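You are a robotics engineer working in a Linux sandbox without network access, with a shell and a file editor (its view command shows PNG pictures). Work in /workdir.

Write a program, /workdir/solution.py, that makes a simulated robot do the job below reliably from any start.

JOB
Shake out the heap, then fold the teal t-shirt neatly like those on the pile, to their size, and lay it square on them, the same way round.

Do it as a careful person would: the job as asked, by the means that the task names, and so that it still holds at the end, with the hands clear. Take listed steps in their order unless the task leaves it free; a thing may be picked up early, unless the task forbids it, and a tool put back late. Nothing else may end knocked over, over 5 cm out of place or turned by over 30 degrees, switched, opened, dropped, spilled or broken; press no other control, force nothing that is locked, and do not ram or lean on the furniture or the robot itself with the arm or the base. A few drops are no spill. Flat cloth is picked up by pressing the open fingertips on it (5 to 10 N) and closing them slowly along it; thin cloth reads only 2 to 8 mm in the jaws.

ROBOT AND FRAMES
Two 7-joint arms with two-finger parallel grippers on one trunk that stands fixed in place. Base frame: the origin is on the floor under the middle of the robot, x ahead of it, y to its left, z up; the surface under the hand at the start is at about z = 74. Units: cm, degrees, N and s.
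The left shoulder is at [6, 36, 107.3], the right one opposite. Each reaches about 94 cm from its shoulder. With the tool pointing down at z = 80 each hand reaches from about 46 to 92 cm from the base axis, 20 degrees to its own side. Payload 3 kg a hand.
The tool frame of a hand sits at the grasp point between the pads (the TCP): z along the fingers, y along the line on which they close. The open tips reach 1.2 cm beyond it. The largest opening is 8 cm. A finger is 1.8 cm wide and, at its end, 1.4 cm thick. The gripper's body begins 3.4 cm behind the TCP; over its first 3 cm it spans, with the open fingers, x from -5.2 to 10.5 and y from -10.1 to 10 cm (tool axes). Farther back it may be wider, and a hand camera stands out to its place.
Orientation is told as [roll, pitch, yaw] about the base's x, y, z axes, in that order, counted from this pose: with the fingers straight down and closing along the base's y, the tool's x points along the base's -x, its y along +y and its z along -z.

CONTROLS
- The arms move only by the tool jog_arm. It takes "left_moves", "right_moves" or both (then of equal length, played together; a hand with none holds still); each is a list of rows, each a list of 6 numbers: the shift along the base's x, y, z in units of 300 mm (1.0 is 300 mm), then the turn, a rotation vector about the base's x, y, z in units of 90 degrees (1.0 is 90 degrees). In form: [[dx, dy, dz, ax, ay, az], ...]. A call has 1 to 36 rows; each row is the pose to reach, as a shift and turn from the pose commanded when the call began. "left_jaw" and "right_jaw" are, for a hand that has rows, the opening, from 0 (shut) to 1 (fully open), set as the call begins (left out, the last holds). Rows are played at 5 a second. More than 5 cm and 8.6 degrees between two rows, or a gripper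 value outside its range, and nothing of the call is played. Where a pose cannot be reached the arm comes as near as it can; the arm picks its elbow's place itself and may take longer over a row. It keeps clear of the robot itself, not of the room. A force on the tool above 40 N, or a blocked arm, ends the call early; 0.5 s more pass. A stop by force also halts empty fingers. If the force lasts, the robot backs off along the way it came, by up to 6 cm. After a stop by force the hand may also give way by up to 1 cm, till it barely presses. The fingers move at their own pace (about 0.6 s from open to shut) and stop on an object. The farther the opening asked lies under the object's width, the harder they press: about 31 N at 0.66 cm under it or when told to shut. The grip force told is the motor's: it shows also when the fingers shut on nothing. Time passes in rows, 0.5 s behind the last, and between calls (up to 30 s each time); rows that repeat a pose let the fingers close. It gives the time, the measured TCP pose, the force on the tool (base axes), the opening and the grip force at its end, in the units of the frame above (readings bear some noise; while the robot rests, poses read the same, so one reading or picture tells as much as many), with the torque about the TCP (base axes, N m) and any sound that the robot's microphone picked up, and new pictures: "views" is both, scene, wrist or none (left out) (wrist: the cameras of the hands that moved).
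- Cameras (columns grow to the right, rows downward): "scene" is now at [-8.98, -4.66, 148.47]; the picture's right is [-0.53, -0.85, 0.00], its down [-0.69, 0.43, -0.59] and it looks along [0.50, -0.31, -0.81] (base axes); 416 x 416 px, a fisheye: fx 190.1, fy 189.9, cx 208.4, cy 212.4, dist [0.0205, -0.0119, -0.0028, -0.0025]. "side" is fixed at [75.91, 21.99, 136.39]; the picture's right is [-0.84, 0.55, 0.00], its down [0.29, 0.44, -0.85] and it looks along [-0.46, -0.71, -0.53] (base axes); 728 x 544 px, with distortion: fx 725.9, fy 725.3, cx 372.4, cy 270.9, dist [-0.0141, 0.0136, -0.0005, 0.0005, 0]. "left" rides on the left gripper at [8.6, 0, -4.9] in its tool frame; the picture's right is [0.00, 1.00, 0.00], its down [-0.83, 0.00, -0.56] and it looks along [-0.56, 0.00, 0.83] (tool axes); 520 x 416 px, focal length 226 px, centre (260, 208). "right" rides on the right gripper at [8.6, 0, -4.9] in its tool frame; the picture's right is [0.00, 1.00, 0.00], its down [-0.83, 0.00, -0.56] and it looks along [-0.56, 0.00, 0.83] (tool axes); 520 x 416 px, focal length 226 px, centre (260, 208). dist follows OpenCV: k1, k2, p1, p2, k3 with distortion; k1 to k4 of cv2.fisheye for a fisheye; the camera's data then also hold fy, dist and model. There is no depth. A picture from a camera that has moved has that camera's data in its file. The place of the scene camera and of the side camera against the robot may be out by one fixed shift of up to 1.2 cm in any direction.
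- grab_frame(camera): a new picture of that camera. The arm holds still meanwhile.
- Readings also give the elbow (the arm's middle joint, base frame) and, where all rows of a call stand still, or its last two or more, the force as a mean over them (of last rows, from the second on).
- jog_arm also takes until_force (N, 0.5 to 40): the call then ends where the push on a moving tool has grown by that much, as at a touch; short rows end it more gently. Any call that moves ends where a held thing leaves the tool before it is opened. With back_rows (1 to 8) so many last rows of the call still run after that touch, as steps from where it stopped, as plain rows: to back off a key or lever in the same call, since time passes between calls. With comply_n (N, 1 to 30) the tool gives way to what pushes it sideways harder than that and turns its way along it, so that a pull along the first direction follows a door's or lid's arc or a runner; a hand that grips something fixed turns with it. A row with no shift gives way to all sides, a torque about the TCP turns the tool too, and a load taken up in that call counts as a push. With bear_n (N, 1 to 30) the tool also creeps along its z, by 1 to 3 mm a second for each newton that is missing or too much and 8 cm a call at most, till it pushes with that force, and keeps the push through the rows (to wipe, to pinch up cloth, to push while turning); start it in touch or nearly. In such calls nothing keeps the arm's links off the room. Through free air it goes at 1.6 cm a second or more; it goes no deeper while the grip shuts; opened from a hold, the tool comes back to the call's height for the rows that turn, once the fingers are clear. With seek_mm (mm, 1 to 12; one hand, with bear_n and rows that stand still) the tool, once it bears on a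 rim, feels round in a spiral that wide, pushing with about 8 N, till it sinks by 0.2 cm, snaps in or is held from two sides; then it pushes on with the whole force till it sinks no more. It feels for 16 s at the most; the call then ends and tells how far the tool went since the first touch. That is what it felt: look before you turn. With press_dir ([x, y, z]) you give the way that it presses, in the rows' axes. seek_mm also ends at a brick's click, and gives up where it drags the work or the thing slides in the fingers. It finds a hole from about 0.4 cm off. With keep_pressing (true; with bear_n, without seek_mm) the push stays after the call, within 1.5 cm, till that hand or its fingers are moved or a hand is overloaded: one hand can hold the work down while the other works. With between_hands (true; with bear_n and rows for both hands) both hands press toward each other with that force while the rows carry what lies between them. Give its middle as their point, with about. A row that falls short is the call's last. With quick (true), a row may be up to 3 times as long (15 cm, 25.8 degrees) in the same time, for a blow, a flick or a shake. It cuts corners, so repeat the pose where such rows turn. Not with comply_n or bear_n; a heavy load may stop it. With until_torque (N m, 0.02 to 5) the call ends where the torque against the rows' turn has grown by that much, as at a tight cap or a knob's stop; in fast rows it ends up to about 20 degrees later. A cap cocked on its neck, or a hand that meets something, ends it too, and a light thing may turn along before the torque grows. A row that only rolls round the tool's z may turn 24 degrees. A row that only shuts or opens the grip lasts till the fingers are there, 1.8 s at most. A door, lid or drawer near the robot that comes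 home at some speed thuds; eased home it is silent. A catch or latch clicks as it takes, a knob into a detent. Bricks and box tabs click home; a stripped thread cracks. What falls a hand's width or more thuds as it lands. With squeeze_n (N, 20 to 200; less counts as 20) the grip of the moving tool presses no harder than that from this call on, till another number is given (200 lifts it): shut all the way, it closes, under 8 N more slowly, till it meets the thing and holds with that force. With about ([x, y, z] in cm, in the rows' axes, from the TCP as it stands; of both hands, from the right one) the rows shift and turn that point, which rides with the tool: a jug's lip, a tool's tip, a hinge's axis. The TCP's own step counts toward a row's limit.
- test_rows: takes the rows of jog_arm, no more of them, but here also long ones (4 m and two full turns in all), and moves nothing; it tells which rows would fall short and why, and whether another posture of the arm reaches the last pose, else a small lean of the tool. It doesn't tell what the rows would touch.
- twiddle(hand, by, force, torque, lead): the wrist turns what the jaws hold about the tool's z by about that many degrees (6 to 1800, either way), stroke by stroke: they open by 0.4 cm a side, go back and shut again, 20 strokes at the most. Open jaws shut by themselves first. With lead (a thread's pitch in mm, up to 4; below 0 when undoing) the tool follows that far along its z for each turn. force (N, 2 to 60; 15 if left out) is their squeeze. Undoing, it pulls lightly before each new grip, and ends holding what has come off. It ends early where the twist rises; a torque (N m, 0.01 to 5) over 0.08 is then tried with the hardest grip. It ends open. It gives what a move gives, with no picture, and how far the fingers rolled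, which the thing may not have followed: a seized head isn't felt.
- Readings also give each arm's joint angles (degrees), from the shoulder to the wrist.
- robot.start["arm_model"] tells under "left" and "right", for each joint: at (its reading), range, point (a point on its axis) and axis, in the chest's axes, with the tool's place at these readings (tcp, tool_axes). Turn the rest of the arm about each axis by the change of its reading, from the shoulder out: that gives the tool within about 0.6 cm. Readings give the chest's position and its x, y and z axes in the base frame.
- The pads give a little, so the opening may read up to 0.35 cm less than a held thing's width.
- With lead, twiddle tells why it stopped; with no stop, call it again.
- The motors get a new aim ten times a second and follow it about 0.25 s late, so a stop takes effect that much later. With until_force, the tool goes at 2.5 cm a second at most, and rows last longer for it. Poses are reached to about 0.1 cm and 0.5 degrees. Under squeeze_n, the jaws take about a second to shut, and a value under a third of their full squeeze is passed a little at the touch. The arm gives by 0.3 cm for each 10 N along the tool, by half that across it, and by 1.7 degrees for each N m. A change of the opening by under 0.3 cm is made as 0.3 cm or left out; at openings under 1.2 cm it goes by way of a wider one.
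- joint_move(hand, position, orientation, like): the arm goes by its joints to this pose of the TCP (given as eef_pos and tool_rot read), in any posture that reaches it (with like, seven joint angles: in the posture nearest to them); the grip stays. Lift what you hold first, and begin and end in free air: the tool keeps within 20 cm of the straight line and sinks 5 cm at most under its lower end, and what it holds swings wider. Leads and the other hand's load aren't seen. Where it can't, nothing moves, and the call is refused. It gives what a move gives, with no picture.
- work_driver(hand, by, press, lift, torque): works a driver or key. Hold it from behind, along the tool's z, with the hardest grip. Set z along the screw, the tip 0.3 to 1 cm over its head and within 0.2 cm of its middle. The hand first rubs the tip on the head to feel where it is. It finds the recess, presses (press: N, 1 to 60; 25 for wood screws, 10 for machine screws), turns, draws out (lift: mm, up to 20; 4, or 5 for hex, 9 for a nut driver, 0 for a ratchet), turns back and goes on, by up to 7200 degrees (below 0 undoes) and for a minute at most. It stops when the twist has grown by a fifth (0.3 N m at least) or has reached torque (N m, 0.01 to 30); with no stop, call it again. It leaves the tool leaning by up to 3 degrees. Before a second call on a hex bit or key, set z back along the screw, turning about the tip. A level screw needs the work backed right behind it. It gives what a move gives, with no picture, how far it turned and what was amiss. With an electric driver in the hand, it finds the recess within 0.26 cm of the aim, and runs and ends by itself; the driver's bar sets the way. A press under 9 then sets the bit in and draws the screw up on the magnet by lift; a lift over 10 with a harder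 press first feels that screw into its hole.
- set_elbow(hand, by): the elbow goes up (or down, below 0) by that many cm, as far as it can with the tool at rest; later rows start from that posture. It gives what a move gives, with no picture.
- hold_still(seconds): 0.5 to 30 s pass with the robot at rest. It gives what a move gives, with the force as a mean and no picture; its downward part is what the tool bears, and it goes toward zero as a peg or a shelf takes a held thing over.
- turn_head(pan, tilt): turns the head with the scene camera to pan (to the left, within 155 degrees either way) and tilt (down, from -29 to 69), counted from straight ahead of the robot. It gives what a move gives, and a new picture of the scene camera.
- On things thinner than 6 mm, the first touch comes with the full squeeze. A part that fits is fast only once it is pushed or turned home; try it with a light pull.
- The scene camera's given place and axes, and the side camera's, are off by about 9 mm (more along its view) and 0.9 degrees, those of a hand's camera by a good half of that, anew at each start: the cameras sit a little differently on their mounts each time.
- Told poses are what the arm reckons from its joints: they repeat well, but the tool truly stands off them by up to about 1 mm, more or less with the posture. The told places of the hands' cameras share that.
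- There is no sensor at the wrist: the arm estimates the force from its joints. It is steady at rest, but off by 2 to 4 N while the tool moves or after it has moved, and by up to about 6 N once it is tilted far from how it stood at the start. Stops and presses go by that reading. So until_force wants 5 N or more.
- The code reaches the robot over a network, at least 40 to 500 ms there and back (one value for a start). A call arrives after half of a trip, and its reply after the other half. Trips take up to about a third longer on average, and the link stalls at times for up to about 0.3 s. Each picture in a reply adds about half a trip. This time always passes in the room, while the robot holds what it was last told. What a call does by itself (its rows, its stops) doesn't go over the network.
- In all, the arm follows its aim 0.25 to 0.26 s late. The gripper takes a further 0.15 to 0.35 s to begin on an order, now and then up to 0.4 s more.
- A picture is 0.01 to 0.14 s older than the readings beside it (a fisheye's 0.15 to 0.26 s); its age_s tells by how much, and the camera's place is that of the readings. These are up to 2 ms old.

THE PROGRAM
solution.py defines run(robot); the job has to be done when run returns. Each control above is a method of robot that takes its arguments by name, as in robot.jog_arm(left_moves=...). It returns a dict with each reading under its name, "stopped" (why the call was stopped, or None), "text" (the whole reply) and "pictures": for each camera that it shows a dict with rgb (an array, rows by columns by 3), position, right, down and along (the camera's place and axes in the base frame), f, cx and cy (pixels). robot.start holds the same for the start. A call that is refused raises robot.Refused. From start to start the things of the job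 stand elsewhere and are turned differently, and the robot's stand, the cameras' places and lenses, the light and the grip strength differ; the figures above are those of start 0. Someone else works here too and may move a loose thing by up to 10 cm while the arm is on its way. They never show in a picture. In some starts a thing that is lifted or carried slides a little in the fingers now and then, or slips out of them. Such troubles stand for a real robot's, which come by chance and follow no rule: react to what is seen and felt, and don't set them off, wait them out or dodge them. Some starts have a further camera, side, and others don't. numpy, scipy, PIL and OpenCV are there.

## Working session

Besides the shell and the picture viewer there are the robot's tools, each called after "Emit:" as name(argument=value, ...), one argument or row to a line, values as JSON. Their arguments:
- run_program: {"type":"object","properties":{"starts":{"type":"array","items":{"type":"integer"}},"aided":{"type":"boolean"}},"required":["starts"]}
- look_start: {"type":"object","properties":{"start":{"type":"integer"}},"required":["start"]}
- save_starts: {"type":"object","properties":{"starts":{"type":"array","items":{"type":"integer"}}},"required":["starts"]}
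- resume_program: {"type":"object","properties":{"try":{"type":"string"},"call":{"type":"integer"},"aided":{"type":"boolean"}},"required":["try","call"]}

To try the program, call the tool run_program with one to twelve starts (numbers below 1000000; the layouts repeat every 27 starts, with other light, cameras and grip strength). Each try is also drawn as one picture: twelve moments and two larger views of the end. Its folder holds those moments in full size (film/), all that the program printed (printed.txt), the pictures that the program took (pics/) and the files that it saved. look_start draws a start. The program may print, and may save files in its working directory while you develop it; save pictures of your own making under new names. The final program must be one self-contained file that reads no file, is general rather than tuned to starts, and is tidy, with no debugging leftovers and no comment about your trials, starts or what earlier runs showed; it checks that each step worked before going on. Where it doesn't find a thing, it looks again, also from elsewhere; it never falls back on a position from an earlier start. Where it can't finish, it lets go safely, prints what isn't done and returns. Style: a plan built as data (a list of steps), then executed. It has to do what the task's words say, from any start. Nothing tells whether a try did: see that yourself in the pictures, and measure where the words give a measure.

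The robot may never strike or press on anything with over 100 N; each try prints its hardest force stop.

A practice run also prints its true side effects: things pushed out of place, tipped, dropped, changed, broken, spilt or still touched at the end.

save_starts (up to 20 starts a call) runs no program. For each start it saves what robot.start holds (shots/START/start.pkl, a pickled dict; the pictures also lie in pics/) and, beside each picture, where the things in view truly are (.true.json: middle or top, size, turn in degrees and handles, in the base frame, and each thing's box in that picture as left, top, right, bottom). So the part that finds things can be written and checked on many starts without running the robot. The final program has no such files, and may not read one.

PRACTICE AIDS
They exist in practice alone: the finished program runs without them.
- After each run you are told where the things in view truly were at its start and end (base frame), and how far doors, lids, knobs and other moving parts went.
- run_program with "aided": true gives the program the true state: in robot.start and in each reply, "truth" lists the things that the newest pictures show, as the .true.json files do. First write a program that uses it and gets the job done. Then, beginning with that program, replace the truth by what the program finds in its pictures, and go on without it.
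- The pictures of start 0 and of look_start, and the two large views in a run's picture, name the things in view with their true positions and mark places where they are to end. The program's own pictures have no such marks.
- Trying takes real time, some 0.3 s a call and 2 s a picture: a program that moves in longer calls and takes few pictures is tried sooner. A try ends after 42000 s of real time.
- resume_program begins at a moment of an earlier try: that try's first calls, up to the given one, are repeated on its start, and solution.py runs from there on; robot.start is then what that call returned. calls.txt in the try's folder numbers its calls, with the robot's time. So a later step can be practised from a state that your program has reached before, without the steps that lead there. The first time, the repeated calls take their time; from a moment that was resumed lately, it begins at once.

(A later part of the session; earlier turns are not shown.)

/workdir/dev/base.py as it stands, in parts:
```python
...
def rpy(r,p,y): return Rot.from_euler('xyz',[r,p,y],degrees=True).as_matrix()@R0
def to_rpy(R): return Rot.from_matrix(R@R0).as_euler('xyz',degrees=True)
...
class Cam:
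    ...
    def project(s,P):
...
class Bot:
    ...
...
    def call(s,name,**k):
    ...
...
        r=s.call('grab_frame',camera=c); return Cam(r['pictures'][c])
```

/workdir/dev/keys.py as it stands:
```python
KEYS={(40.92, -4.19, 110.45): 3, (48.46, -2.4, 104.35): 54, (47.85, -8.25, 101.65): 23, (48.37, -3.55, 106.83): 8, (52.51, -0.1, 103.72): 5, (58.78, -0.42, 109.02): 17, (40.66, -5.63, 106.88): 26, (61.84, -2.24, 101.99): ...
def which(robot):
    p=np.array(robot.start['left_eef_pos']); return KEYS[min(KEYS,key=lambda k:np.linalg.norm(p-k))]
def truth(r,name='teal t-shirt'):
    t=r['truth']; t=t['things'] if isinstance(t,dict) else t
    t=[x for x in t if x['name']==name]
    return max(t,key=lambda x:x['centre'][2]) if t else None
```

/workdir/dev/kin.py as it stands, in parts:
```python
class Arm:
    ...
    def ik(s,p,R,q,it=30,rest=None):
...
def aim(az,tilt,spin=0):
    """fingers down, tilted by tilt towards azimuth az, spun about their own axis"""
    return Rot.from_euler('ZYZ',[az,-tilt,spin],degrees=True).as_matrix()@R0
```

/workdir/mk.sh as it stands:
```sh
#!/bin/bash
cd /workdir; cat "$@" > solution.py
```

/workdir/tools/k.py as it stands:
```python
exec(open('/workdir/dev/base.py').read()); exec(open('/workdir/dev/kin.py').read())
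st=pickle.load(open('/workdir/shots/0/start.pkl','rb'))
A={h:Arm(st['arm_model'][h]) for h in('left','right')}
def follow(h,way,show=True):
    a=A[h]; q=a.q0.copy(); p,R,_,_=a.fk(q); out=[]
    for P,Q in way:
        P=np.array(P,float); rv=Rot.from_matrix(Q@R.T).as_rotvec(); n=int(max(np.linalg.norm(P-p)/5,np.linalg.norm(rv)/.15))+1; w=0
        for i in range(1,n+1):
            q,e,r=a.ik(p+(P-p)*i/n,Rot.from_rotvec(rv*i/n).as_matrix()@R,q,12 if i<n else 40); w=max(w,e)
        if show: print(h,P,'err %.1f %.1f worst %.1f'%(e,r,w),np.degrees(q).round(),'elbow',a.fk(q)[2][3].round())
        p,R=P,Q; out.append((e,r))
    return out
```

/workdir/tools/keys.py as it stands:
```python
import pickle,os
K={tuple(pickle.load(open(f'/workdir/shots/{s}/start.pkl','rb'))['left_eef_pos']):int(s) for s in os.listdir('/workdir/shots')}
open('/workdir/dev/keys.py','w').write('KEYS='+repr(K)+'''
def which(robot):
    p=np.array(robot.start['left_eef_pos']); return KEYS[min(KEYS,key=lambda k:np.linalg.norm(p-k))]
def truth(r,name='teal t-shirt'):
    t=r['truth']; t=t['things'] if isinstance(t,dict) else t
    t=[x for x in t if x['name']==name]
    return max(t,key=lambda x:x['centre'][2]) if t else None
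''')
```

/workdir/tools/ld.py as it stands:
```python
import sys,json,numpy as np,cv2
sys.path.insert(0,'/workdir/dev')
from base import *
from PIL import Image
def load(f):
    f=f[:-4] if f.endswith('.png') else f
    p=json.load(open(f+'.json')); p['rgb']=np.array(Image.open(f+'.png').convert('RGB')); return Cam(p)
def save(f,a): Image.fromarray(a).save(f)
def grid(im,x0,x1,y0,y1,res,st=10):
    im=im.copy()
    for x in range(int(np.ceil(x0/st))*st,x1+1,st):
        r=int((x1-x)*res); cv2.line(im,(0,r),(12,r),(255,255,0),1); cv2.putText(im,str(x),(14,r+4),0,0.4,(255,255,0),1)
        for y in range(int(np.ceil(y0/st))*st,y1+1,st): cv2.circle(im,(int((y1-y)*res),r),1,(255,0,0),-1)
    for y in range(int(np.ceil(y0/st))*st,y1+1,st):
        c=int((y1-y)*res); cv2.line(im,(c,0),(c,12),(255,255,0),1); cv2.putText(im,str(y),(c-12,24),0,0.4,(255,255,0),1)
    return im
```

```bash
cd /workdir/tools; cat > /tmp/t.py <<'E'
from ld import *
def teal(rgb):
    a=cv2.GaussianBlur(rgb.astype(np.float32),(0,0),1.0); r,g,b=a[...,0],a[...,1],a[...,2]
    return ((g-r)>0.42*g+5)&(g>0.62*b)&(b>0.55*g)
fs=['../runs/004_start0/pics/008_scene','../runs/004_start0/pics/008_right','../runs/004_start0/pics/009_side','../shots/7/pics/000_left','../shots/13/pics/000_scene','../shots/13/pics/000_side','../runs/005_start7/pics/'+sorted(f for f in __import__('os').listdir('../runs/005_start7/pics') if f.endswith('scene.png'))[-1],'../shots/19/pics/000_right']
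o=[]
for f in fs:
    c=load(f); im=np.clip(255*(c.rgb/255.)**.7,0,255).astype(np.uint8); m=teal(c.rgb).astype(np.uint8)
    cs,_=cv2.findContours(m,cv2.RETR_LIST,cv2.CHAIN_APPROX_NONE); cv2.drawContours(im,cs,-1,(255,0,0),1); o.append(cv2.resize(im,(390,330)))
save('/tmp/m1.png',np.vstack([np.hstack(o[:4]),np.hstack(o[4:])]))
E
PYTHONPATH=. python3 /tmp/t.py
cat > /tmp/t.py <<'E'
exec(open('k.py').read())
for t in (55,65,75):
  for az in (30,60,90):
    print(t,az,follow('right',[([42,-30,100],aim(az,t)),(np.array([42,0,92])-28*np.array([np.cos(np.radians(az)),np.sin(np.radians(az)),0]),aim(az,t)),([42,0,92],aim(az,t))],False)[1:])
follow('right',[([42,-30,100],aim(75,60)),([42,0,92],aim(75,60)),([45,-35,120],aim(60,65)),([50,-45,160],aim(45,75)),([42,0,180],aim(45,95))])
E
python3 /tmp/t.py | sed 's/np.float64//g'
```

```text
55 30 [((0.6971045485849018), (0.5427186176951708)), ((0.013247398215229765), (0.03348332708892794))]
55 60 [((34.45460136841231), (17.326924806450258)), ((0.016438532643548512), (0.05628431260311928))]
55 90 [((0.00355118982479103), (0.007144085252245816)), ((0.003316950683663104), (0.009973742915533032))]
65 30 [((0.05044699120016426), (0.06884700350459198)), ((0.03337761563096275), (0.10449820226794083))]
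65 60 [((34.98424153192776), (18.880681848887043)), ((0.015149665346323478), (0.05456333551724025))]
65 90 [((0.003418504483312213), (0.007008813952881147)), ((0.0035115922050310477), (0.01073844080919087))]
75 30 [((0.03450855874638529), (0.045983523193162276)), ((1.7303459716048437), (6.027775994736989))]
75 60 [((38.58184074725334), (14.318711497010929)), ((0.01930234312874168), (0.06064314065276228))]
75 90 [((0.0035567267531505173), (0.006557804555206812)), ((0.003527746363145837), (0.010853412690943821))]
right [ 42. -30. 100.] err 0.0 0.0 worst 0.0 [  28.  -30.  -41.  163.   57.   51. -127.] elbow [ -1. -46. 138.]
right [42.  0. 92.] err 0.0 0.0 worst 0.0 [  55.    4.  -15.  146.  126.   39. -151.] elbow [ 14. -29. 138.]
right [ 45. -35. 120.] err 0.0 0.0 worst 0.0 [ 13. -47. -27. 153.  51.  56. -96.] elbow [-11. -44. 134.]
right [ 50. -45. 160.] err 0.0 0.0 worst 0.0 [ 10. -25. -29.  89.  54.  75. -61.] elbow [  0. -41. 139.]
right [ 42.   0. 180.] err 0.0 0.0 worst 0.0 [-3. -6. 41. 57. 12. 33. -5.] elbow [  9. -31. 139.]Traceback (most recent call last):
  File "/tmp/t.py", line 1, in <module>
    from ld import *
  File "/workdir/tools/ld.py", line 1, in <module>
    import sys,json,numpy as np,cv2
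ModuleNotFoundError: No module named 'cv2'
```

View /tmp/m1.png

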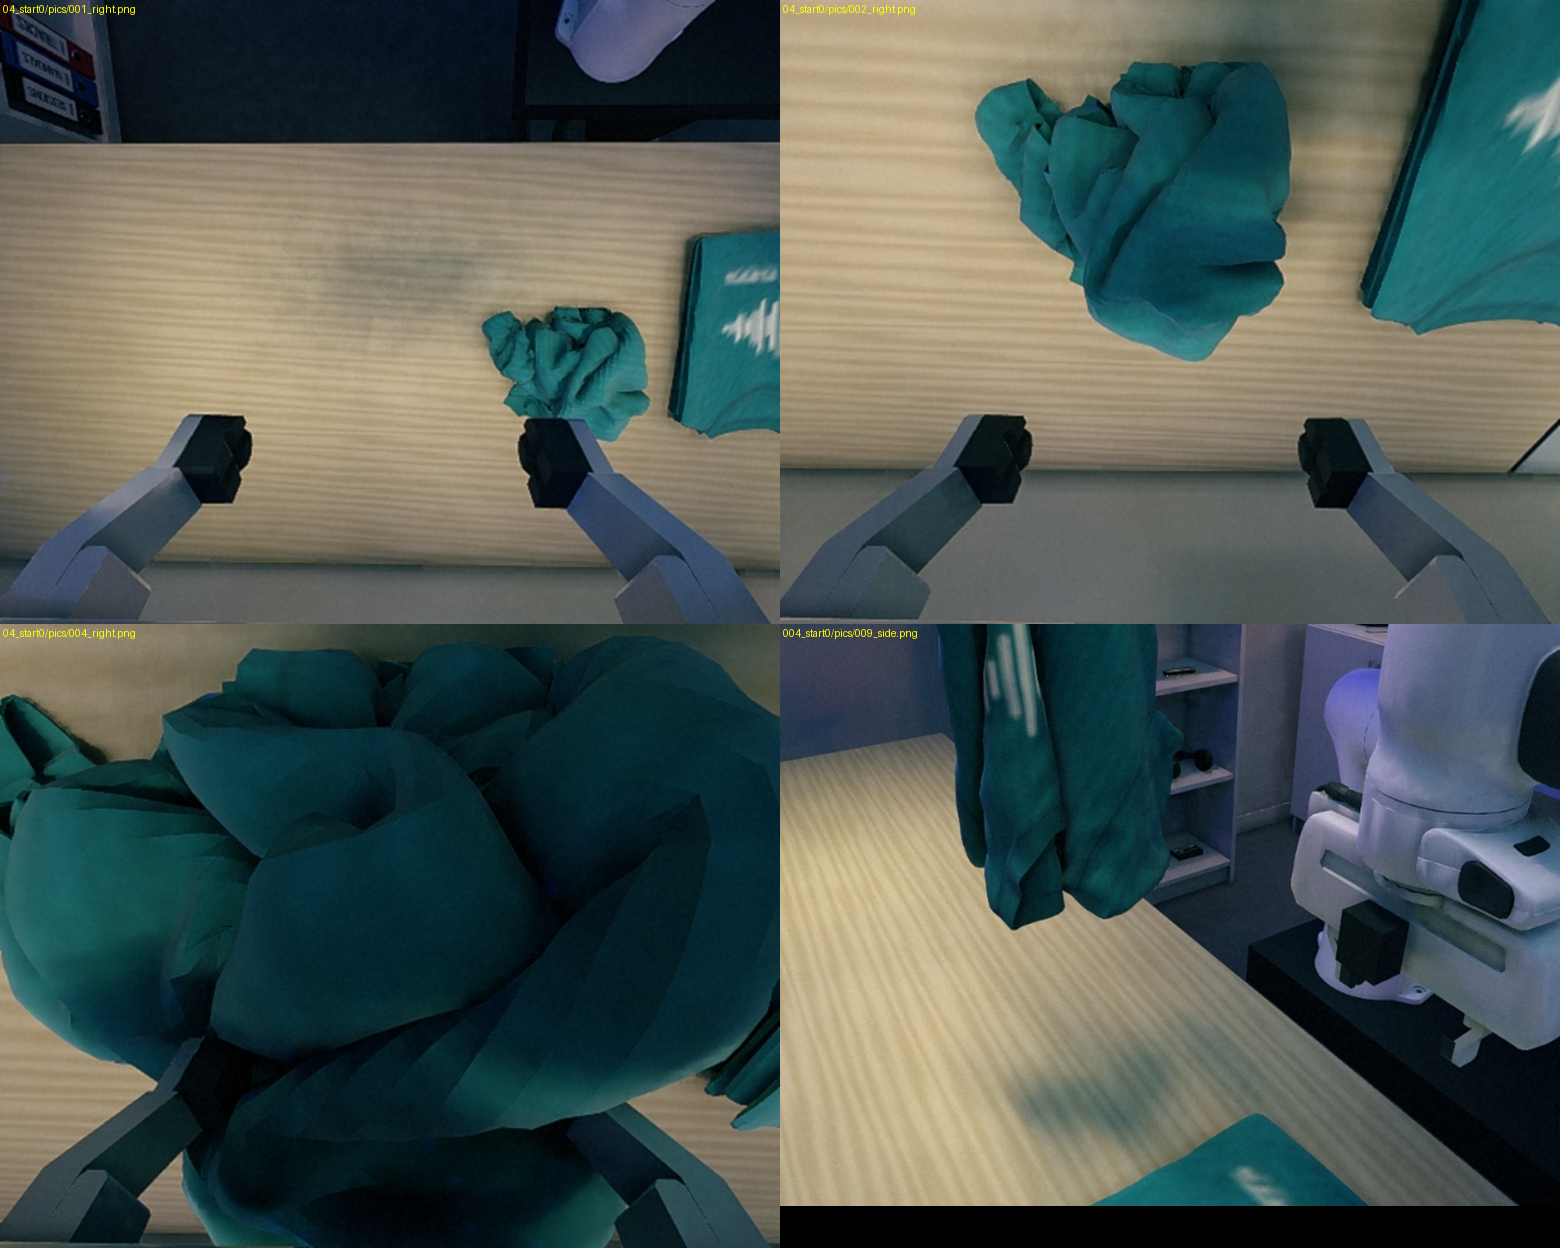

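```bash
cd /workdir/tools; cat > t.py <<'E'
from ld import *
def teal(rgb):
    a=cv2.GaussianBlur(rgb.astype(np.float32),(0,0),1.0); r,g,b=a[...,0],a[...,1],a[...,2]
    return ((g-r)>0.42*g+5)&(g>0.62*b)&(b>0.55*g)
fs=['../runs/004_start0/pics/008_scene','../runs/004_start0/pics/008_right','../runs/004_start0/pics/009_side','../shots/7/pics/000_left','../shots/13/pics/000_scene','../shots/13/pics/000_side','../runs/005_start7/pics/'+sorted(f for f in __import__('os').listdir('../runs/005_start7/pics') if f.endswith('scene.png'))[-1],'../shots/19/pics/000_right']
o=[]
for f in fs:
    c=load(f); im=np.clip(255*(c.rgb/255.)**.7,0,255).astype(np.uint8); m=teal(c.rgb).astype(np.uint8)
    cs,_=cv2.findContours(m,cv2.RETR_LIST,cv2.CHAIN_APPROX_NONE); cv2.drawContours(im,cs,-1,(255,0,0),1); o.append(cv2.resize(im,(390,330)))
save('/tmp/m1.png',np.vstack([np.hstack(o[:4]),np.hstack(o[4:])]))
E
python3 t.py
```

```text
(no output)
```

View /tmp/m1.png

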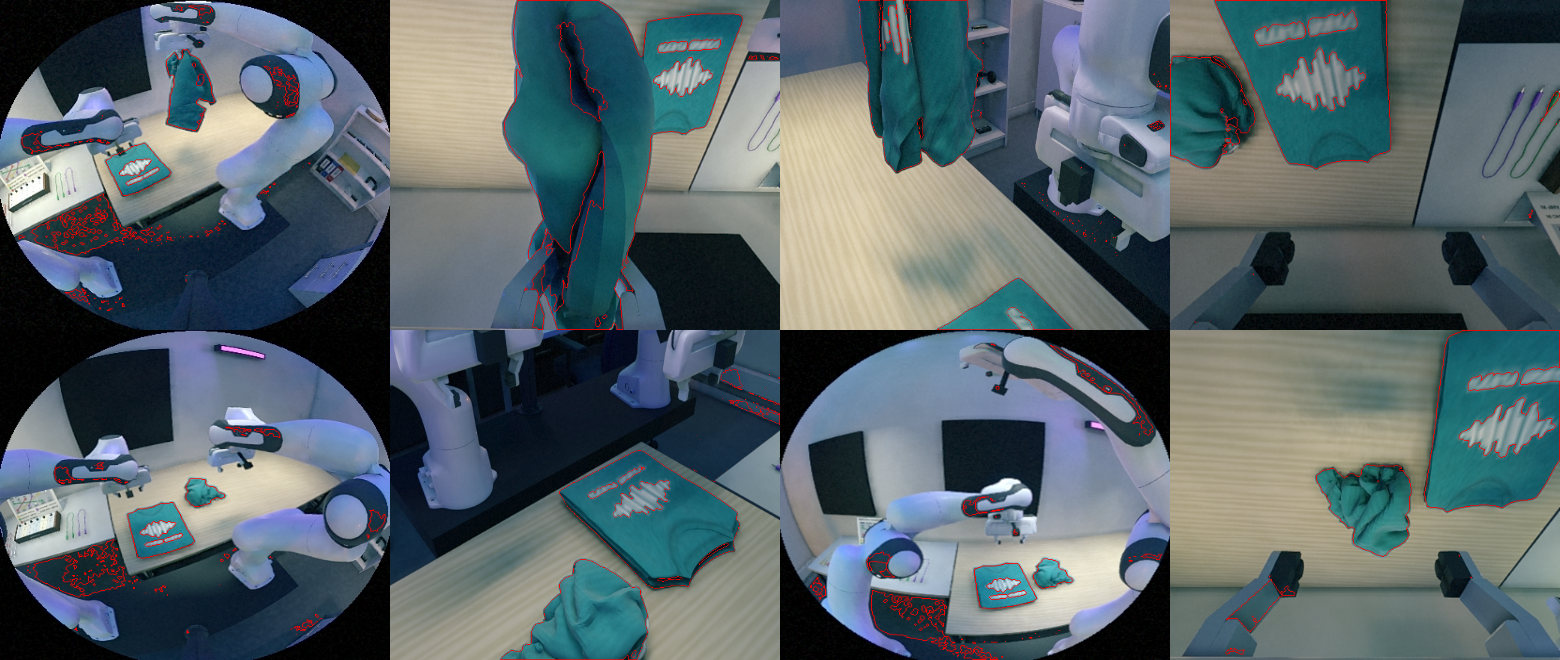

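```bash
cd /workdir; cat > dev/bot2.py <<'E'
from scipy import ndimage as ndi
LOG=open('log.txt','w')
def log(*a): print(*a,file=LOG,flush=True)
OTHER={'left':'right','right':'left'}; SIDE={'left':1,'right':-1}
def teal(rgb):
    a=cv2.GaussianBlur(rgb.astype(np.float32),(0,0),1.0); r,g,b=a[...,0],a[...,1],a[...,2]
    return ((g-r)>np.maximum(0.42*g+5,17))&(g>0.62*b)&(b>0.55*g)
class B2:
    def __init__(s,robot):
        s.r=robot; s.last=robot.start; s.n=0; s.tr=None; s.pics=[]
    def pos(s,h): return np.array(s.last[h+'_eef_pos'],float)
    def rot(s,h): return rpy(*s.last[h+'_tool_rot'])
    def call(s,name,tag='',**k):
        t=time.time(); r=getattr(s.r,name)(**k); s.n+=1
        if 'left_eef_pos' in r: s.last=r
        L=s.last
        log(f"#{s.n} {tag or name} t={L['t']} w={time.time()-t:.0f} {(r.get('stopped') or '')[:90]}",*(f"| {h[0]} {L[h+'_eef_pos']} F{L[h+'_wrist_force']} o{L[h+'_opening']}" for h in('left','right')))
        if 'short' in r['text']: log('   ',[l for l in r['text'].split('\n') if 'short' in l])
        if r.get('pictures'):
            s.cams={c:Cam(p) for c,p in r['pictures'].items()}
            for c,p in r['pictures'].items():
                cv2.imwrite(f'p{s.n:03d}_{c}.png',p['rgb'][...,::-1])
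                import json; json.dump({a:(np.asarray(v).tolist()) for a,v in p.items() if a!='rgb'},open(f'p{s.n:03d}_{c}.json','w'))
            if r.get('truth'):
                t=truth(r)
                if t: s.tr=t; log('    T',t['own_corners'],'neck',t['neck'],'open',t['lies_open'],'top',t['top_z'])
                t=truth(r,'folded teal t-shirt')
                if t: log('    P',t['centre'],t['yaw'])
        return r
    def rows(s,ways,speed=11,acc=4,turn=2.0):
        hs=list(ways); n=max(len(w) for w in ways.values()); K={}
        for h in hs:
            K[h]=[(s.pos(h),s.rot(h))]
            for p,R in list(ways[h])+[(None,None)]*(n-len(ways[h])):
                K[h].append((K[h][-1][0] if p is None else np.array(p,float),K[h][-1][1] if R is None else R))
        seg=[max(1e-3,*(max(np.linalg.norm(K[h][i+1][0]-K[h][i][0]),np.degrees(Rot.from_matrix(K[h][i+1][1]@K[h][i][1].T).magnitude())/turn) for h in hs)) for i in range(n)]
        S=np.r_[0,np.cumsum(seg)]; m=1
        while True:
            i=np.arange(m); v=np.minimum(speed,acc*np.minimum(i+1,m-i))
            if v.sum()>=S[-1]: break
            m+=1
        at=np.minimum(np.cumsum(v)/v.sum()*S[-1],S[-1]); out={}
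        for h in hs:
            P=np.array([k[0] for k in K[h]]); sl=Slerp(S,Rot.from_matrix([k[1] for k in K[h]]))
            out[h]=list(zip(np.c_[[np.interp(at,S,P[:,j]) for j in range(3)]].T,sl(at).as_matrix()))
        return out
    def play(s,poses,jaws={},hold=0,**k):
        n=max(len(v) for v in poses.values())+hold
        poses={h:list(v)+[v[-1]]*(n-len(v)) for h,v in poses.items()}
        views=k.pop('views',None)
        base={h:(s.pos(h),s.rot(h)) for h in poses}
        for i in range(0,n,36):
            a=dict(k)
            for h,v in poses.items():
                p0,Rs=base[h]
                M=np.array([np.r_[(p-p0)/30,Rot.from_matrix(R@Rs.T).as_rotvec()/(math.pi/2)] for p,R in v[i:i+36]])
                a[h+'_moves']=M.tolist(); ch=[base[h]]+v[i:i+36]
                if any(np.linalg.norm(x[0]-y[0])>4.9 or np.degrees(Rot.from_matrix(x[1]@y[1].T).magnitude())>8.4 for x,y in zip(ch,ch[1:])): a['quick']=True
                base[h]=v[min(i+35,n-1)]
                if h in jaws: a[h+'_jaw']=jaws[h]
            if views and i+36>=n: a['views']=views
            r=s.call('jog_arm',**a)
            if r.get('stopped'): break
        return r
    def move(s,ways,speed=11,acc=4,**k): return s.play(s.rows(ways,speed,acc),**k)
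    def go(s,h,*way,jaw=None,**k): return s.move({h:way},jaws={} if jaw is None else {h:jaw},**k)
    def grip(s,jaws,n=1,**k): return s.play({h:[(s.pos(h),s.rot(h))]*n for h in jaws},jaws,**k)
    def snap(s,c): s.call('grab_frame',camera=c); return s.cams[c]
def lowest(cams,axis,zmin=81):
    g=np.mgrid[-20:20.1,-20:20.1,zmin:150.].reshape(3,-1).T+[axis[0],axis[1],0]; ok=np.ones(len(g),bool)
    for c in cams:
        m=ndi.binary_opening(teal(c.rgb),iterations=1); uv=c.project(g).round().astype(int); H,W=m.shape
        ins=(uv[:,0]>=0)&(uv[:,0]<W)&(uv[:,1]>=0)&(uv[:,1]<H)&((g-c.pos)@c.R[2]>8)
        if c.model!='fisheye':
            top=c.project(c.pos+(g-c.pos)*[1,1,0]+[0,0,-1.0]*np.ones((len(g),1)))
            ins&=g[:,2]>c.pos[2]-0.12*np.linalg.norm((g-c.pos)[:,:2],axis=1)
        ok&=ins&m[uv[:,1].clip(0,H-1),uv[:,0].clip(0,W-1)]
    g=g[ok]
    if len(g)<20: return None
    z0=np.sort(g[:,2])[2]; near=g[g[:,2]<=z0+3]; p=near.mean(0); p[2]=z0
    return p
E
cat > dev/e3.py <<'E'
AX=np.array([42.,0])
def hang_pose(h,z): return ([AX[0],AX[1],z],aim(-SIDE[h]*45,float(np.interp(z,[140,180],[60,95]))))
def look_pose(h,dx=0,z=95):
    p=np.array([AX[0]+dx,SIDE[h]*28,z]); d=AX-p[:2]; return (p,aim(np.degrees(np.arctan2(d[1],d[0])),60))
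def take_lowest(b,h,target=None):
    o=OTHER[h]; c1=b.cams[h]
    b.go(h,look_pose(h,0,b.pos(h)[2]),views='both',hold=1); c2=b.cams[h]
    p=lowest([c1,c2],AX); t=np.array(b.tr['own_corners']+[b.tr['neck']]); tl=t[t[:,2].argmin()]
    log('lowest',p,'truth',tl)
    if p is None or np.linalg.norm(p-tl)>6 and p[2]>tl[2]-3: p=tl
    if target is not None: p=t[target]
    p=p+[0,0,3.0 if target is None else 1]; R=aim(-SIDE[h]*90,60); d=np.array([0,-SIDE[h],0.])
    b.go(h,(p-12*d,R),(p+1.5*d,R),speed=6,views='both')
    b.grip({h:0},views='both')
    return np.linalg.norm(b.pos('left')-b.pos('right'))
def arc(b,L,top,a0,a1,zc1,x1):
    # both hands round their middle; angle 90: hand top is above
    low=OTHER[top]; c0=(b.pos('left')+b.pos('right'))/2; W={top:[],low:[]}
    R={h:b.rot(h) for h in W}
    for u in np.linspace(0,1,6)[1:]:
        a=np.radians(a0+(a1-a0)*u); c=c0+(np.array([x1,0,zc1])-c0)*u; d=L/2*np.array([0,SIDE[top]*np.cos(a),np.sin(a)])
        for h,sg in((top,1),(low,-1)):
            p=c+sg*d; e=np.degrees(a)*sg
            Q=aim(-SIDE[h]*np.interp(e,[-90,0,90],[90,50,45]),np.interp(e,[-90,0,90],[60,65,float(np.interp(p[2],[140,180],[60,95]))]))
            W[h].append((p,Q))
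    return W
def shake(b,amp=10,n=2,d=(0,0,1),**k):
    d=np.array(d,float); seq=[amp,0]*n
    b.play({h:[(b.pos(h)+d*a,b.rot(h)) for a in seq] for h in('left','right')},**k)
def run(robot):
    b=B2(robot); k=which(robot); v=k%4; log('start',k)
    b.call('turn_head',pan=0,tilt=20)
    park=look_pose('left',-14,100)
    if v==1:
        b.move({'right':[([58,-39,98],rpy(0,0,0)),([58,-39,84],None)],'left':[([35,10,108],rpy(0,0,-30)),park]})
    else:
        xy=[50.5,-51.5] if v!=3 else [49.5,-40.5]
        b.move({'right':[([*xy,92],rpy(0,0,90 if v!=3 else 0)),([*xy,80],None)],'left':[([35,10,108],rpy(0,0,-30)),park]},views='wrist')
        b.go('right',([*xy,76.2],None),speed=2,acc=2)
    if v!=1 and k<8: b.grip({'right':0},bear_n=7,views='wrist')
    else: b.grip({'right':0},views='wrist')
    p=b.pos('right'); z=182 if v!=1 else 150
    b.go('right',(p+[0,0,35],None),([45,-25,z-20],aim(30,60)),hang_pose('right',z),views='both')
    shake1={'right':[(b.pos('right')+[0,0,-a],b.rot('right')) for a in (12,0,12,0)],'left':[(b.pos('left'),b.rot('left'))]}
    b.play(shake1,views='both',hold=2)
    t=np.array(b.tr['own_corners']); tgt=3 if v==2 else (1 if v==3 and k>4 else None)
    zl=t[:,2].min() if tgt is None else t[tgt,2]
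    if tgt is None and not 86<zl<102: 
        b.move({'right':[hang_pose('right',min(184,z+92-zl))],'left':[park]},views='both')
    if tgt is not None: b.go('left',look_pose('left',-14,zl+5),views='both')
    L=take_lowest(b,'left',tgt); log('L',L)
    b.move(arc(b,L-2,'right',90,0,160,48),views='both')
    shake(b,10,2,views='both',hold=3)
    if v==1 or (v==3 and k<4):
        W=arc(b,L-3,'right',0,-65,140,42); b.move(W); b.grip({'right':1})
        b.move({'right':[look_pose('right',-14,100)],'left':[hang_pose('left',182)]},views='both',hold=4)
        L=take_lowest(b,'right'); log('L',L)
        b.move(arc(b,L-2,'left',90,0,160,48),views='both')
        shake(b,10,2,views='both',hold=3)
        return
    yc=-28; W={h:[] for h in('left','right')}
    for x,z,tilt in ([(70,145,60),(70,125,45),(27,82,10)] if k%8<4 else [(26,150,55),(26,125,40),(70,82,15)]):
        for h in W: W[h].append(([x,yc+SIDE[h]*(L-3)/2,z],aim(-SIDE[h]*20 if h=='left' else 0,tilt)))
    b.move({h:w[:1] for h,w in W.items()},views='both',hold=3)
    b.move({h:w[1:] for h,w in W.items()},speed=4.5,views='both')
    b.grip({'left':1,'right':1})
    b.move({'left':[(b.pos('left')+[0,0,15],None),([55,-5,130],rpy(0,22,0))],'right':[(b.pos('right')+[0,0,15],None),([55,-50,135],rpy(0,22,0))]},views='both')
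_run=run
def run(robot):
    try: _run(robot)
    except Exception:
        import traceback; log(traceback.format_exc()); print('EXC')
E
./mk.sh dev/base.py dev/kin.py dev/keys.py dev/bot2.py dev/e3.py
cat > tools/fake.py <<'E'
# dry run: kinematics only
import sys,os; os.makedirs('/tmp/dry',exist_ok=True); os.chdir('/tmp/dry')
exec(open('/workdir/solution.py').read())
class Fake:
    def __init__(s,k):
        s.start=pickle.load(open(f'/workdir/shots/{k}/start.pkl','rb')); s.st=dict(s.start)
        s.A={h:Arm(s.start['arm_model'][h]) for h in OTHER}; s.q={h:s.A[h].q0.copy() for h in OTHER}
    def rep(s,views=None):
        r=dict(s.st); r['pictures']={c:p for c,p in s.start['pictures'].items()} if views else {}
        r['truth']=[dict(name='teal t-shirt',centre=[0,0,0],own_corners=[[42,0,92],[42,0,120],[42,0,130],[42,2,100]],neck=[42,0,150],lies_open=0,top_z=0)]; return r
    def turn_head(s,**k): return s.rep(1)
    def grab_frame(s,**k): return s.rep(1)
    def jog_arm(s,views=None,quick=False,**k):
        for h in OTHER:
            if h+'_moves' in k:
                p0=np.array(s.st[h+'_eef_pos']); Rs=rpy(*s.st[h+'_tool_rot']); pp,RR=p0,Rs; w=0
                for m in k[h+'_moves']:
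                    p=p0+30*np.array(m[:3]); R=Rot.from_rotvec(np.array(m[3:])*np.pi/2).as_matrix()@Rs
                    assert np.linalg.norm(p-pp)<=(15 if quick else 5) and np.degrees(Rot.from_matrix(R@RR.T).magnitude())<(25.8 if quick else 8.6)
                    s.q[h],e,r=s.A[h].ik(p,R,s.q[h]); pp,RR=p,R
                    if e>.5 or r>3: log('   SHORT',h,p.round(),round(e,1),round(r),np.degrees(s.q[h]).round())
                s.st[h+'_eef_pos']=p.round(2).tolist(); s.st[h+'_tool_rot']=to_rpy(R).tolist(); n=len(k[h+'_moves'])
        s.st['t']=round(s.st['t']+.2*n+.8,1); return s.rep(views)
for k in sys.argv[1:]: run(Fake(int(k)))
E
python3 tools/fake.py 0 1 2 3 4 7 2>&1 | tail; grep -E 'start|SHORT|Trace|Error|line' /tmp/dry/log.txt; grep -B3 '^start' /tmp/dry/log.txt | grep '#' | cut -c1-40
```

```text
start 0
   SHORT left [ 30.  22. 103.] 21.7 20 [ 16. -98. -14. 173.  14.  55. -39.]
   SHORT left [ 29.  26. 101.] 19.1 16 [-20. -98.  12. 173.  65.  85. -84.]
   SHORT left [ 28.  28. 100.] 19.7 18 [-36. -98.   9. 173.  68. 100. -99.]
   SHORT left [ 28.  28. 100.] 19.6 20 [-33. -98.  13. 173.  70.  98. -99.]
   SHORT left [ 28.  28. 100.] 20.0 19 [-32. -98.  11. 173.  69.  97. -98.]
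   SHORT left [ 28.  28. 100.] 19.8 19 [-33. -98.  11. 173.  70.  98. -98.]
   SHORT left [ 28.  28. 100.] 19.8 19 [-32. -98.  11. 173.  69.  97. -98.]
   SHORT left [ 28.  28. 100.] 19.8 19 [-32. -98.  11. 173.  69.  98. -98.]
   SHORT left [ 28.  28. 100.] 19.8 19 [-32. -98.  11. 173.  69.  98. -98.]
   SHORT left [ 32.  28. 100.] 6.6 9 [ -58.  -70.   41.  173.   86.  109. -131.]
   SHORT left [ 55.  -5. 130.] 3.2 3 [ 21.  39.  35.  33.  -5. 125.  50.]
start 1
   SHORT left [ 30.  22. 103.] 14.0 15 [ -8. -96.  38. 173.  76.  77. -69.]
   SHORT left [ 29.  26. 101.] 21.1 16 [-10. -98.   9. 173.  62.  78. -80.]
   SHORT left [ 28.  28. 100.] 19.3 18 [ -39.  -98.    9.  173.   68.  102. -100.]
   SHORT left [ 28.  28. 100.] 19.7 20 [-32. -98.  13. 173.  71.  98. -99.]
   SHORT left [ 28.  28. 100.] 20.0 19 [-32. -98.  11. 173.  69.  97. -98.]
   SHORT left [ 28.  28. 100.] 19.7 19 [-33. -98.  11. 173.  70.  98. -99.]
   SHORT left [ 28.  28. 100.] 19.9 19 [-32. -98.  11. 173.  69.  97. -98.]
   SHORT left [ 28.  28. 100.] 19.8 19 [-32. -98.  11. 173.  69.  98. -98.]
   SHORT left [ 28.  28. 100.] 19.8 19 [-32. -98.  11. 173.  69.  98. -98.]
   SHORT left [ 32.  28. 100.] 6.6 9 [ -58.  -70.   41.  173.   86.  109. -131.]
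   SHORT right [ 33. -22. 106.] 7.6 8 [ -24.  -72.   25.  173.   86.   83. -108.]
   SHORT right [ 30. -26. 102.] 19.3 21 [-24. -98.  15. 173.  74.  91. -96.]
   SHORT right [ 28. -28. 100.] 20.1 19 [-33. -98.   8. 173.  68.  98. -98.]
   SHORT right [ 28. -28. 100.] 19.5 19 [-33. -98.  12. 173.  70.  98. -99.]
   SHORT right [ 28. -28. 100.] 20.0 19 [-32. -98.  11. 173.  69.  97. -98.]
   SHORT right [ 28. -28. 100.] 19.8 19 [-33. -98.  11. 173.  69.  98. -98.]
   SHORT right [ 28. -28. 100.] 19.8 19 [-32. -98.  11. 173.  70.  97. -98.]
   SHORT right [ 32. -28. 100.] 6.6 9 [ -58.  -70.   41.  173.   86.  109. -131.]
start 2
   SHORT left [ 30.  22. 103.] 18.9 18 [ 33. -98. -52. 173. -39.  54. -13.]
   SHORT left [ 29.  26. 101.] 24.6 22 [ 11. -98.  18. 173.  64.  66. -72.]
   SHORT left [ 28.  28. 100.] 21.2 18 [-31. -98.   3. 173.  64.  95. -95.]
   SHORT left [ 28.  28. 100.] 18.8 19 [ -37.  -98.   14.  173.   71.  101. -101.]
   SHORT left [ 28.  28. 100.] 20.2 20 [-30. -98.  11. 173.  69.  96. -97.]
   SHORT left [ 28.  28. 100.] 19.7 19 [-33. -98.  11. 173.  69.  98. -99.]
   SHORT left [ 28.  28. 100.] 19.8 19 [-32. -98.  11. 173.  70.  98. -98.]
   SHORT left [ 28.  28. 100.] 19.8 19 [-32. -98.  11. 173.  69.  98. -98.]
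   SHORT left [ 28.  28. 100.] 19.8 19 [-33. -98.  11. 173.  70.  98. -98.]
   SHORT left [ 28.  28. 102.] 16.5 18 [ -38.  -98.   13.  173.   71.  102. -100.]
   SHORT left [ 28.  28. 105.] 12.8 16 [ -45.  -98.   16.  173.   73.  108. -102.]
   SHORT left [ 32.  28. 105.] 3.2 5 [ -67.  -79.   38.  173.   83.  122. -126.]
   SHORT left [ 55.  -5. 130.] 3.2 3 [ 23.  38.  29.  32.  -2. 125.  49.]
start 3
   SHORT left [ 30.  22. 103.] 15.3 16 [ -4. -97.  28. 173.  65.  73. -64.]
   SHORT left [ 29.  26. 101.] 20.4 16 [-13. -98.  10. 173.  63.  81. -81.]
   SHORT left [ 28.  28. 100.] 19.4 18 [ -38.  -98.    9.  173.   68.  101. -100.]
   SHORT left [ 28.  28. 100.] 19.7 20 [-32. -98.  13. 173.  71.  98. -99.]
   SHORT left [ 28.  28. 100.] 20.0 19 [-32. -98.  11. 173.  69.  97. -98.]
   SHORT left [ 28.  28. 100.] 19.7 19 [-33. -98.  11. 173.  70.  98. -99.]
   SHORT left [ 28.  28. 100.] 19.8 19 [-32. -98.  11. 173.  69.  97. -98.]
   SHORT left [ 28.  28. 100.] 19.8 19 [-33. -98.  11. 173.  69.  98. -98.]
   SHORT left [ 28.  28. 100.] 19.8 19 [-32. -98.  11. 173.  69.  98. -98.]
   SHORT left [ 32.  28. 100.] 6.6 9 [ -58.  -69.   41.  173.   86.  109. -131.]
   SHORT right [ 35. -23. 101.] 4.7 5 [ -18.  -48.   19.  173.   86.   70. -125.]
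   SHORT right [ 30. -26. 100.] 24.1 22 [-11. -98.   7. 173.  68.  80. -92.]
   SHORT right [ 28. -28. 100.] 18.9 18 [ -40.  -98.   10.  173.   69.  103. -101.]
   SHORT right [ 28. -28. 100.] 19.8 20 [-31. -98.  13. 173.  71.  97. -98.]
   SHORT right [ 28. -28. 100.] 20.0 19 [-32. -98.  11. 173.  69.  97. -98.]
   SHORT right [ 28. -28. 100.] 19.7 19 [-33. -98.  12. 173.  70.  98. -99.]
   SHORT right [ 28. -28. 100.] 19.8 19 [-32. -98.  11. 173.  69.  97. -98.]
   SHORT right [ 32. -28. 100.] 6.6 9 [ -58.  -70.   41.  173.   86.  109. -131.]
start 4
   SHORT left [ 30.  22. 103.] 10.7 12 [-14. -94.  42. 173.  79.  80. -70.]
   SHORT left [ 29.  26. 101.] 21.2 17 [ -7. -98.  10. 173.  62.  76. -78.]
   SHORT left [ 28.  28. 100.] 19.5 18 [ -39.  -98.    8.  173.   67.  102. -100.]
   SHORT left [ 28.  28. 100.] 19.5 20 [-33. -98.  13. 173.  71.  98. -99.]
   SHORT left [ 28.  28. 100.] 20.1 19 [-31. -98.  11. 173.  69.  97. -98.]
   SHORT left [ 28.  28. 100.] 19.7 19 [-33. -98.  11. 173.  70.  98. -99.]
   SHORT left [ 28.  28. 100.] 19.8 19 [-32. -98.  11. 173.  69.  97. -98.]
   SHORT left [ 28.  28. 100.] 19.8 19 [-32. -98.  11. 173.  69.  98. -98.]
   SHORT left [ 28.  28. 100.] 19.8 19 [-32. -98.  11. 173.  69.  98. -98.]
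   SHORT left [ 32.  28. 100.] 6.6 9 [ -58.  -69.   41.  173.   86.  109. -131.]
   SHORT left [ 56.  -4. 127.] 1.7 2 [-123.  -51.   94.   31.   75.  136.   25.]
   SHORT left [ 55.  -5. 130.] 3.4 3 [-123.  -48.  102.   31.   70.  137.   30.]
start 7
   SHORT left [ 32.  18. 105.] 1.1 1 [ 13. -60.  23. 173.  43.  47. -40.]
   SHORT left [ 30.  23. 102.] 18.3 18 [  3. -98.  26. 173.  64.  70. -63.]
   SHORT left [ 29.  26. 101.] 20.2 16 [-17. -98.   9. 173.  63.  83. -84.]
   SHORT left [ 28.  28. 100.] 19.3 18 [ -38.  -98.   10.  173.   69.  101. -100.]
   SHORT left [ 28.  28. 100.] 19.7 20 [-32. -98.  13. 173.  70.  97. -99.]
   SHORT left [ 28.  28. 100.] 20.0 19 [-32. -98.  11. 173.  69.  97. -98.]
   SHORT left [ 28.  28. 100.] 19.7 19 [-33. -98.  11. 173.  70.  98. -99.]
   SHORT left [ 28.  28. 100.] 19.8 19 [-32. -98.  11. 173.  69.  97. -98.]
   SHORT left [ 28.  28. 100.] 19.8 19 [-32. -98.  11. 173.  69.  98. -98.]
   SHORT left [ 28.  28. 100.] 19.8 19 [-32. -98.  11. 173.  69.  98. -98.]
   SHORT left [ 28.  28. 103.] 16.0 18 [ -38.  -98.   13.  173.   71.  103. -100.]
   SHORT left [ 28.  28. 109.] 5.8 10 [ -67.  -97.   22.  173.   77.  128. -110.]
   SHORT left [ 56.  -4. 127.] 1.8 2 [-132.  -54.   96.   20.   83.  137.   31.]
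   SHORT left [ 55.  -5. 130.] 3.3 3 [-132.  -51.   98.   20.   84.  140.   36.]
#15 jog_arm t=30.6 w=0  | l [55.0, -5.0,
#18 jog_arm t=33.2 w=0  | l [48.0, 42.51
#16 jog_arm t=31.6 w=0  | l [55.0, -5.0,
#19 jog_arm t=34.8 w=0  | l [48.0, 42.51
#15 jog_arm t=30.8 w=0  | l [55.0, -5.0,
```

```bash
cd /workdir; python3 - <<'E'
s=open('dev/e3.py').read()
s=s.replace("p=np.array([AX[0]+dx,SIDE[h]*28,z])","p=np.array([AX[0]+2,SIDE[h]*27,z] if dx==0 else [AX[0]+17,SIDE[h]*21,z])")
s=s.replace("([35,10,108],rpy(0,0,-30)),park","([50,10,108],rpy(0,0,-50)),park").replace("([55,-5,130],rpy(0,22,0))","([52,-2,126],rpy(0,22,0))")
open('dev/e3.py','w').write(s)
E
./mk.sh dev/base.py dev/kin.py dev/keys.py dev/bot2.py dev/e3.py;python3 tools/fake.py 0 1 2 3 4 7 2>&1 | tail; grep -E 'start|SHORT|Trace|Error|line' /tmp/dry/log.txt | head -20
```

```text
start 0
start 1
start 2
start 3
start 4
start 7
```

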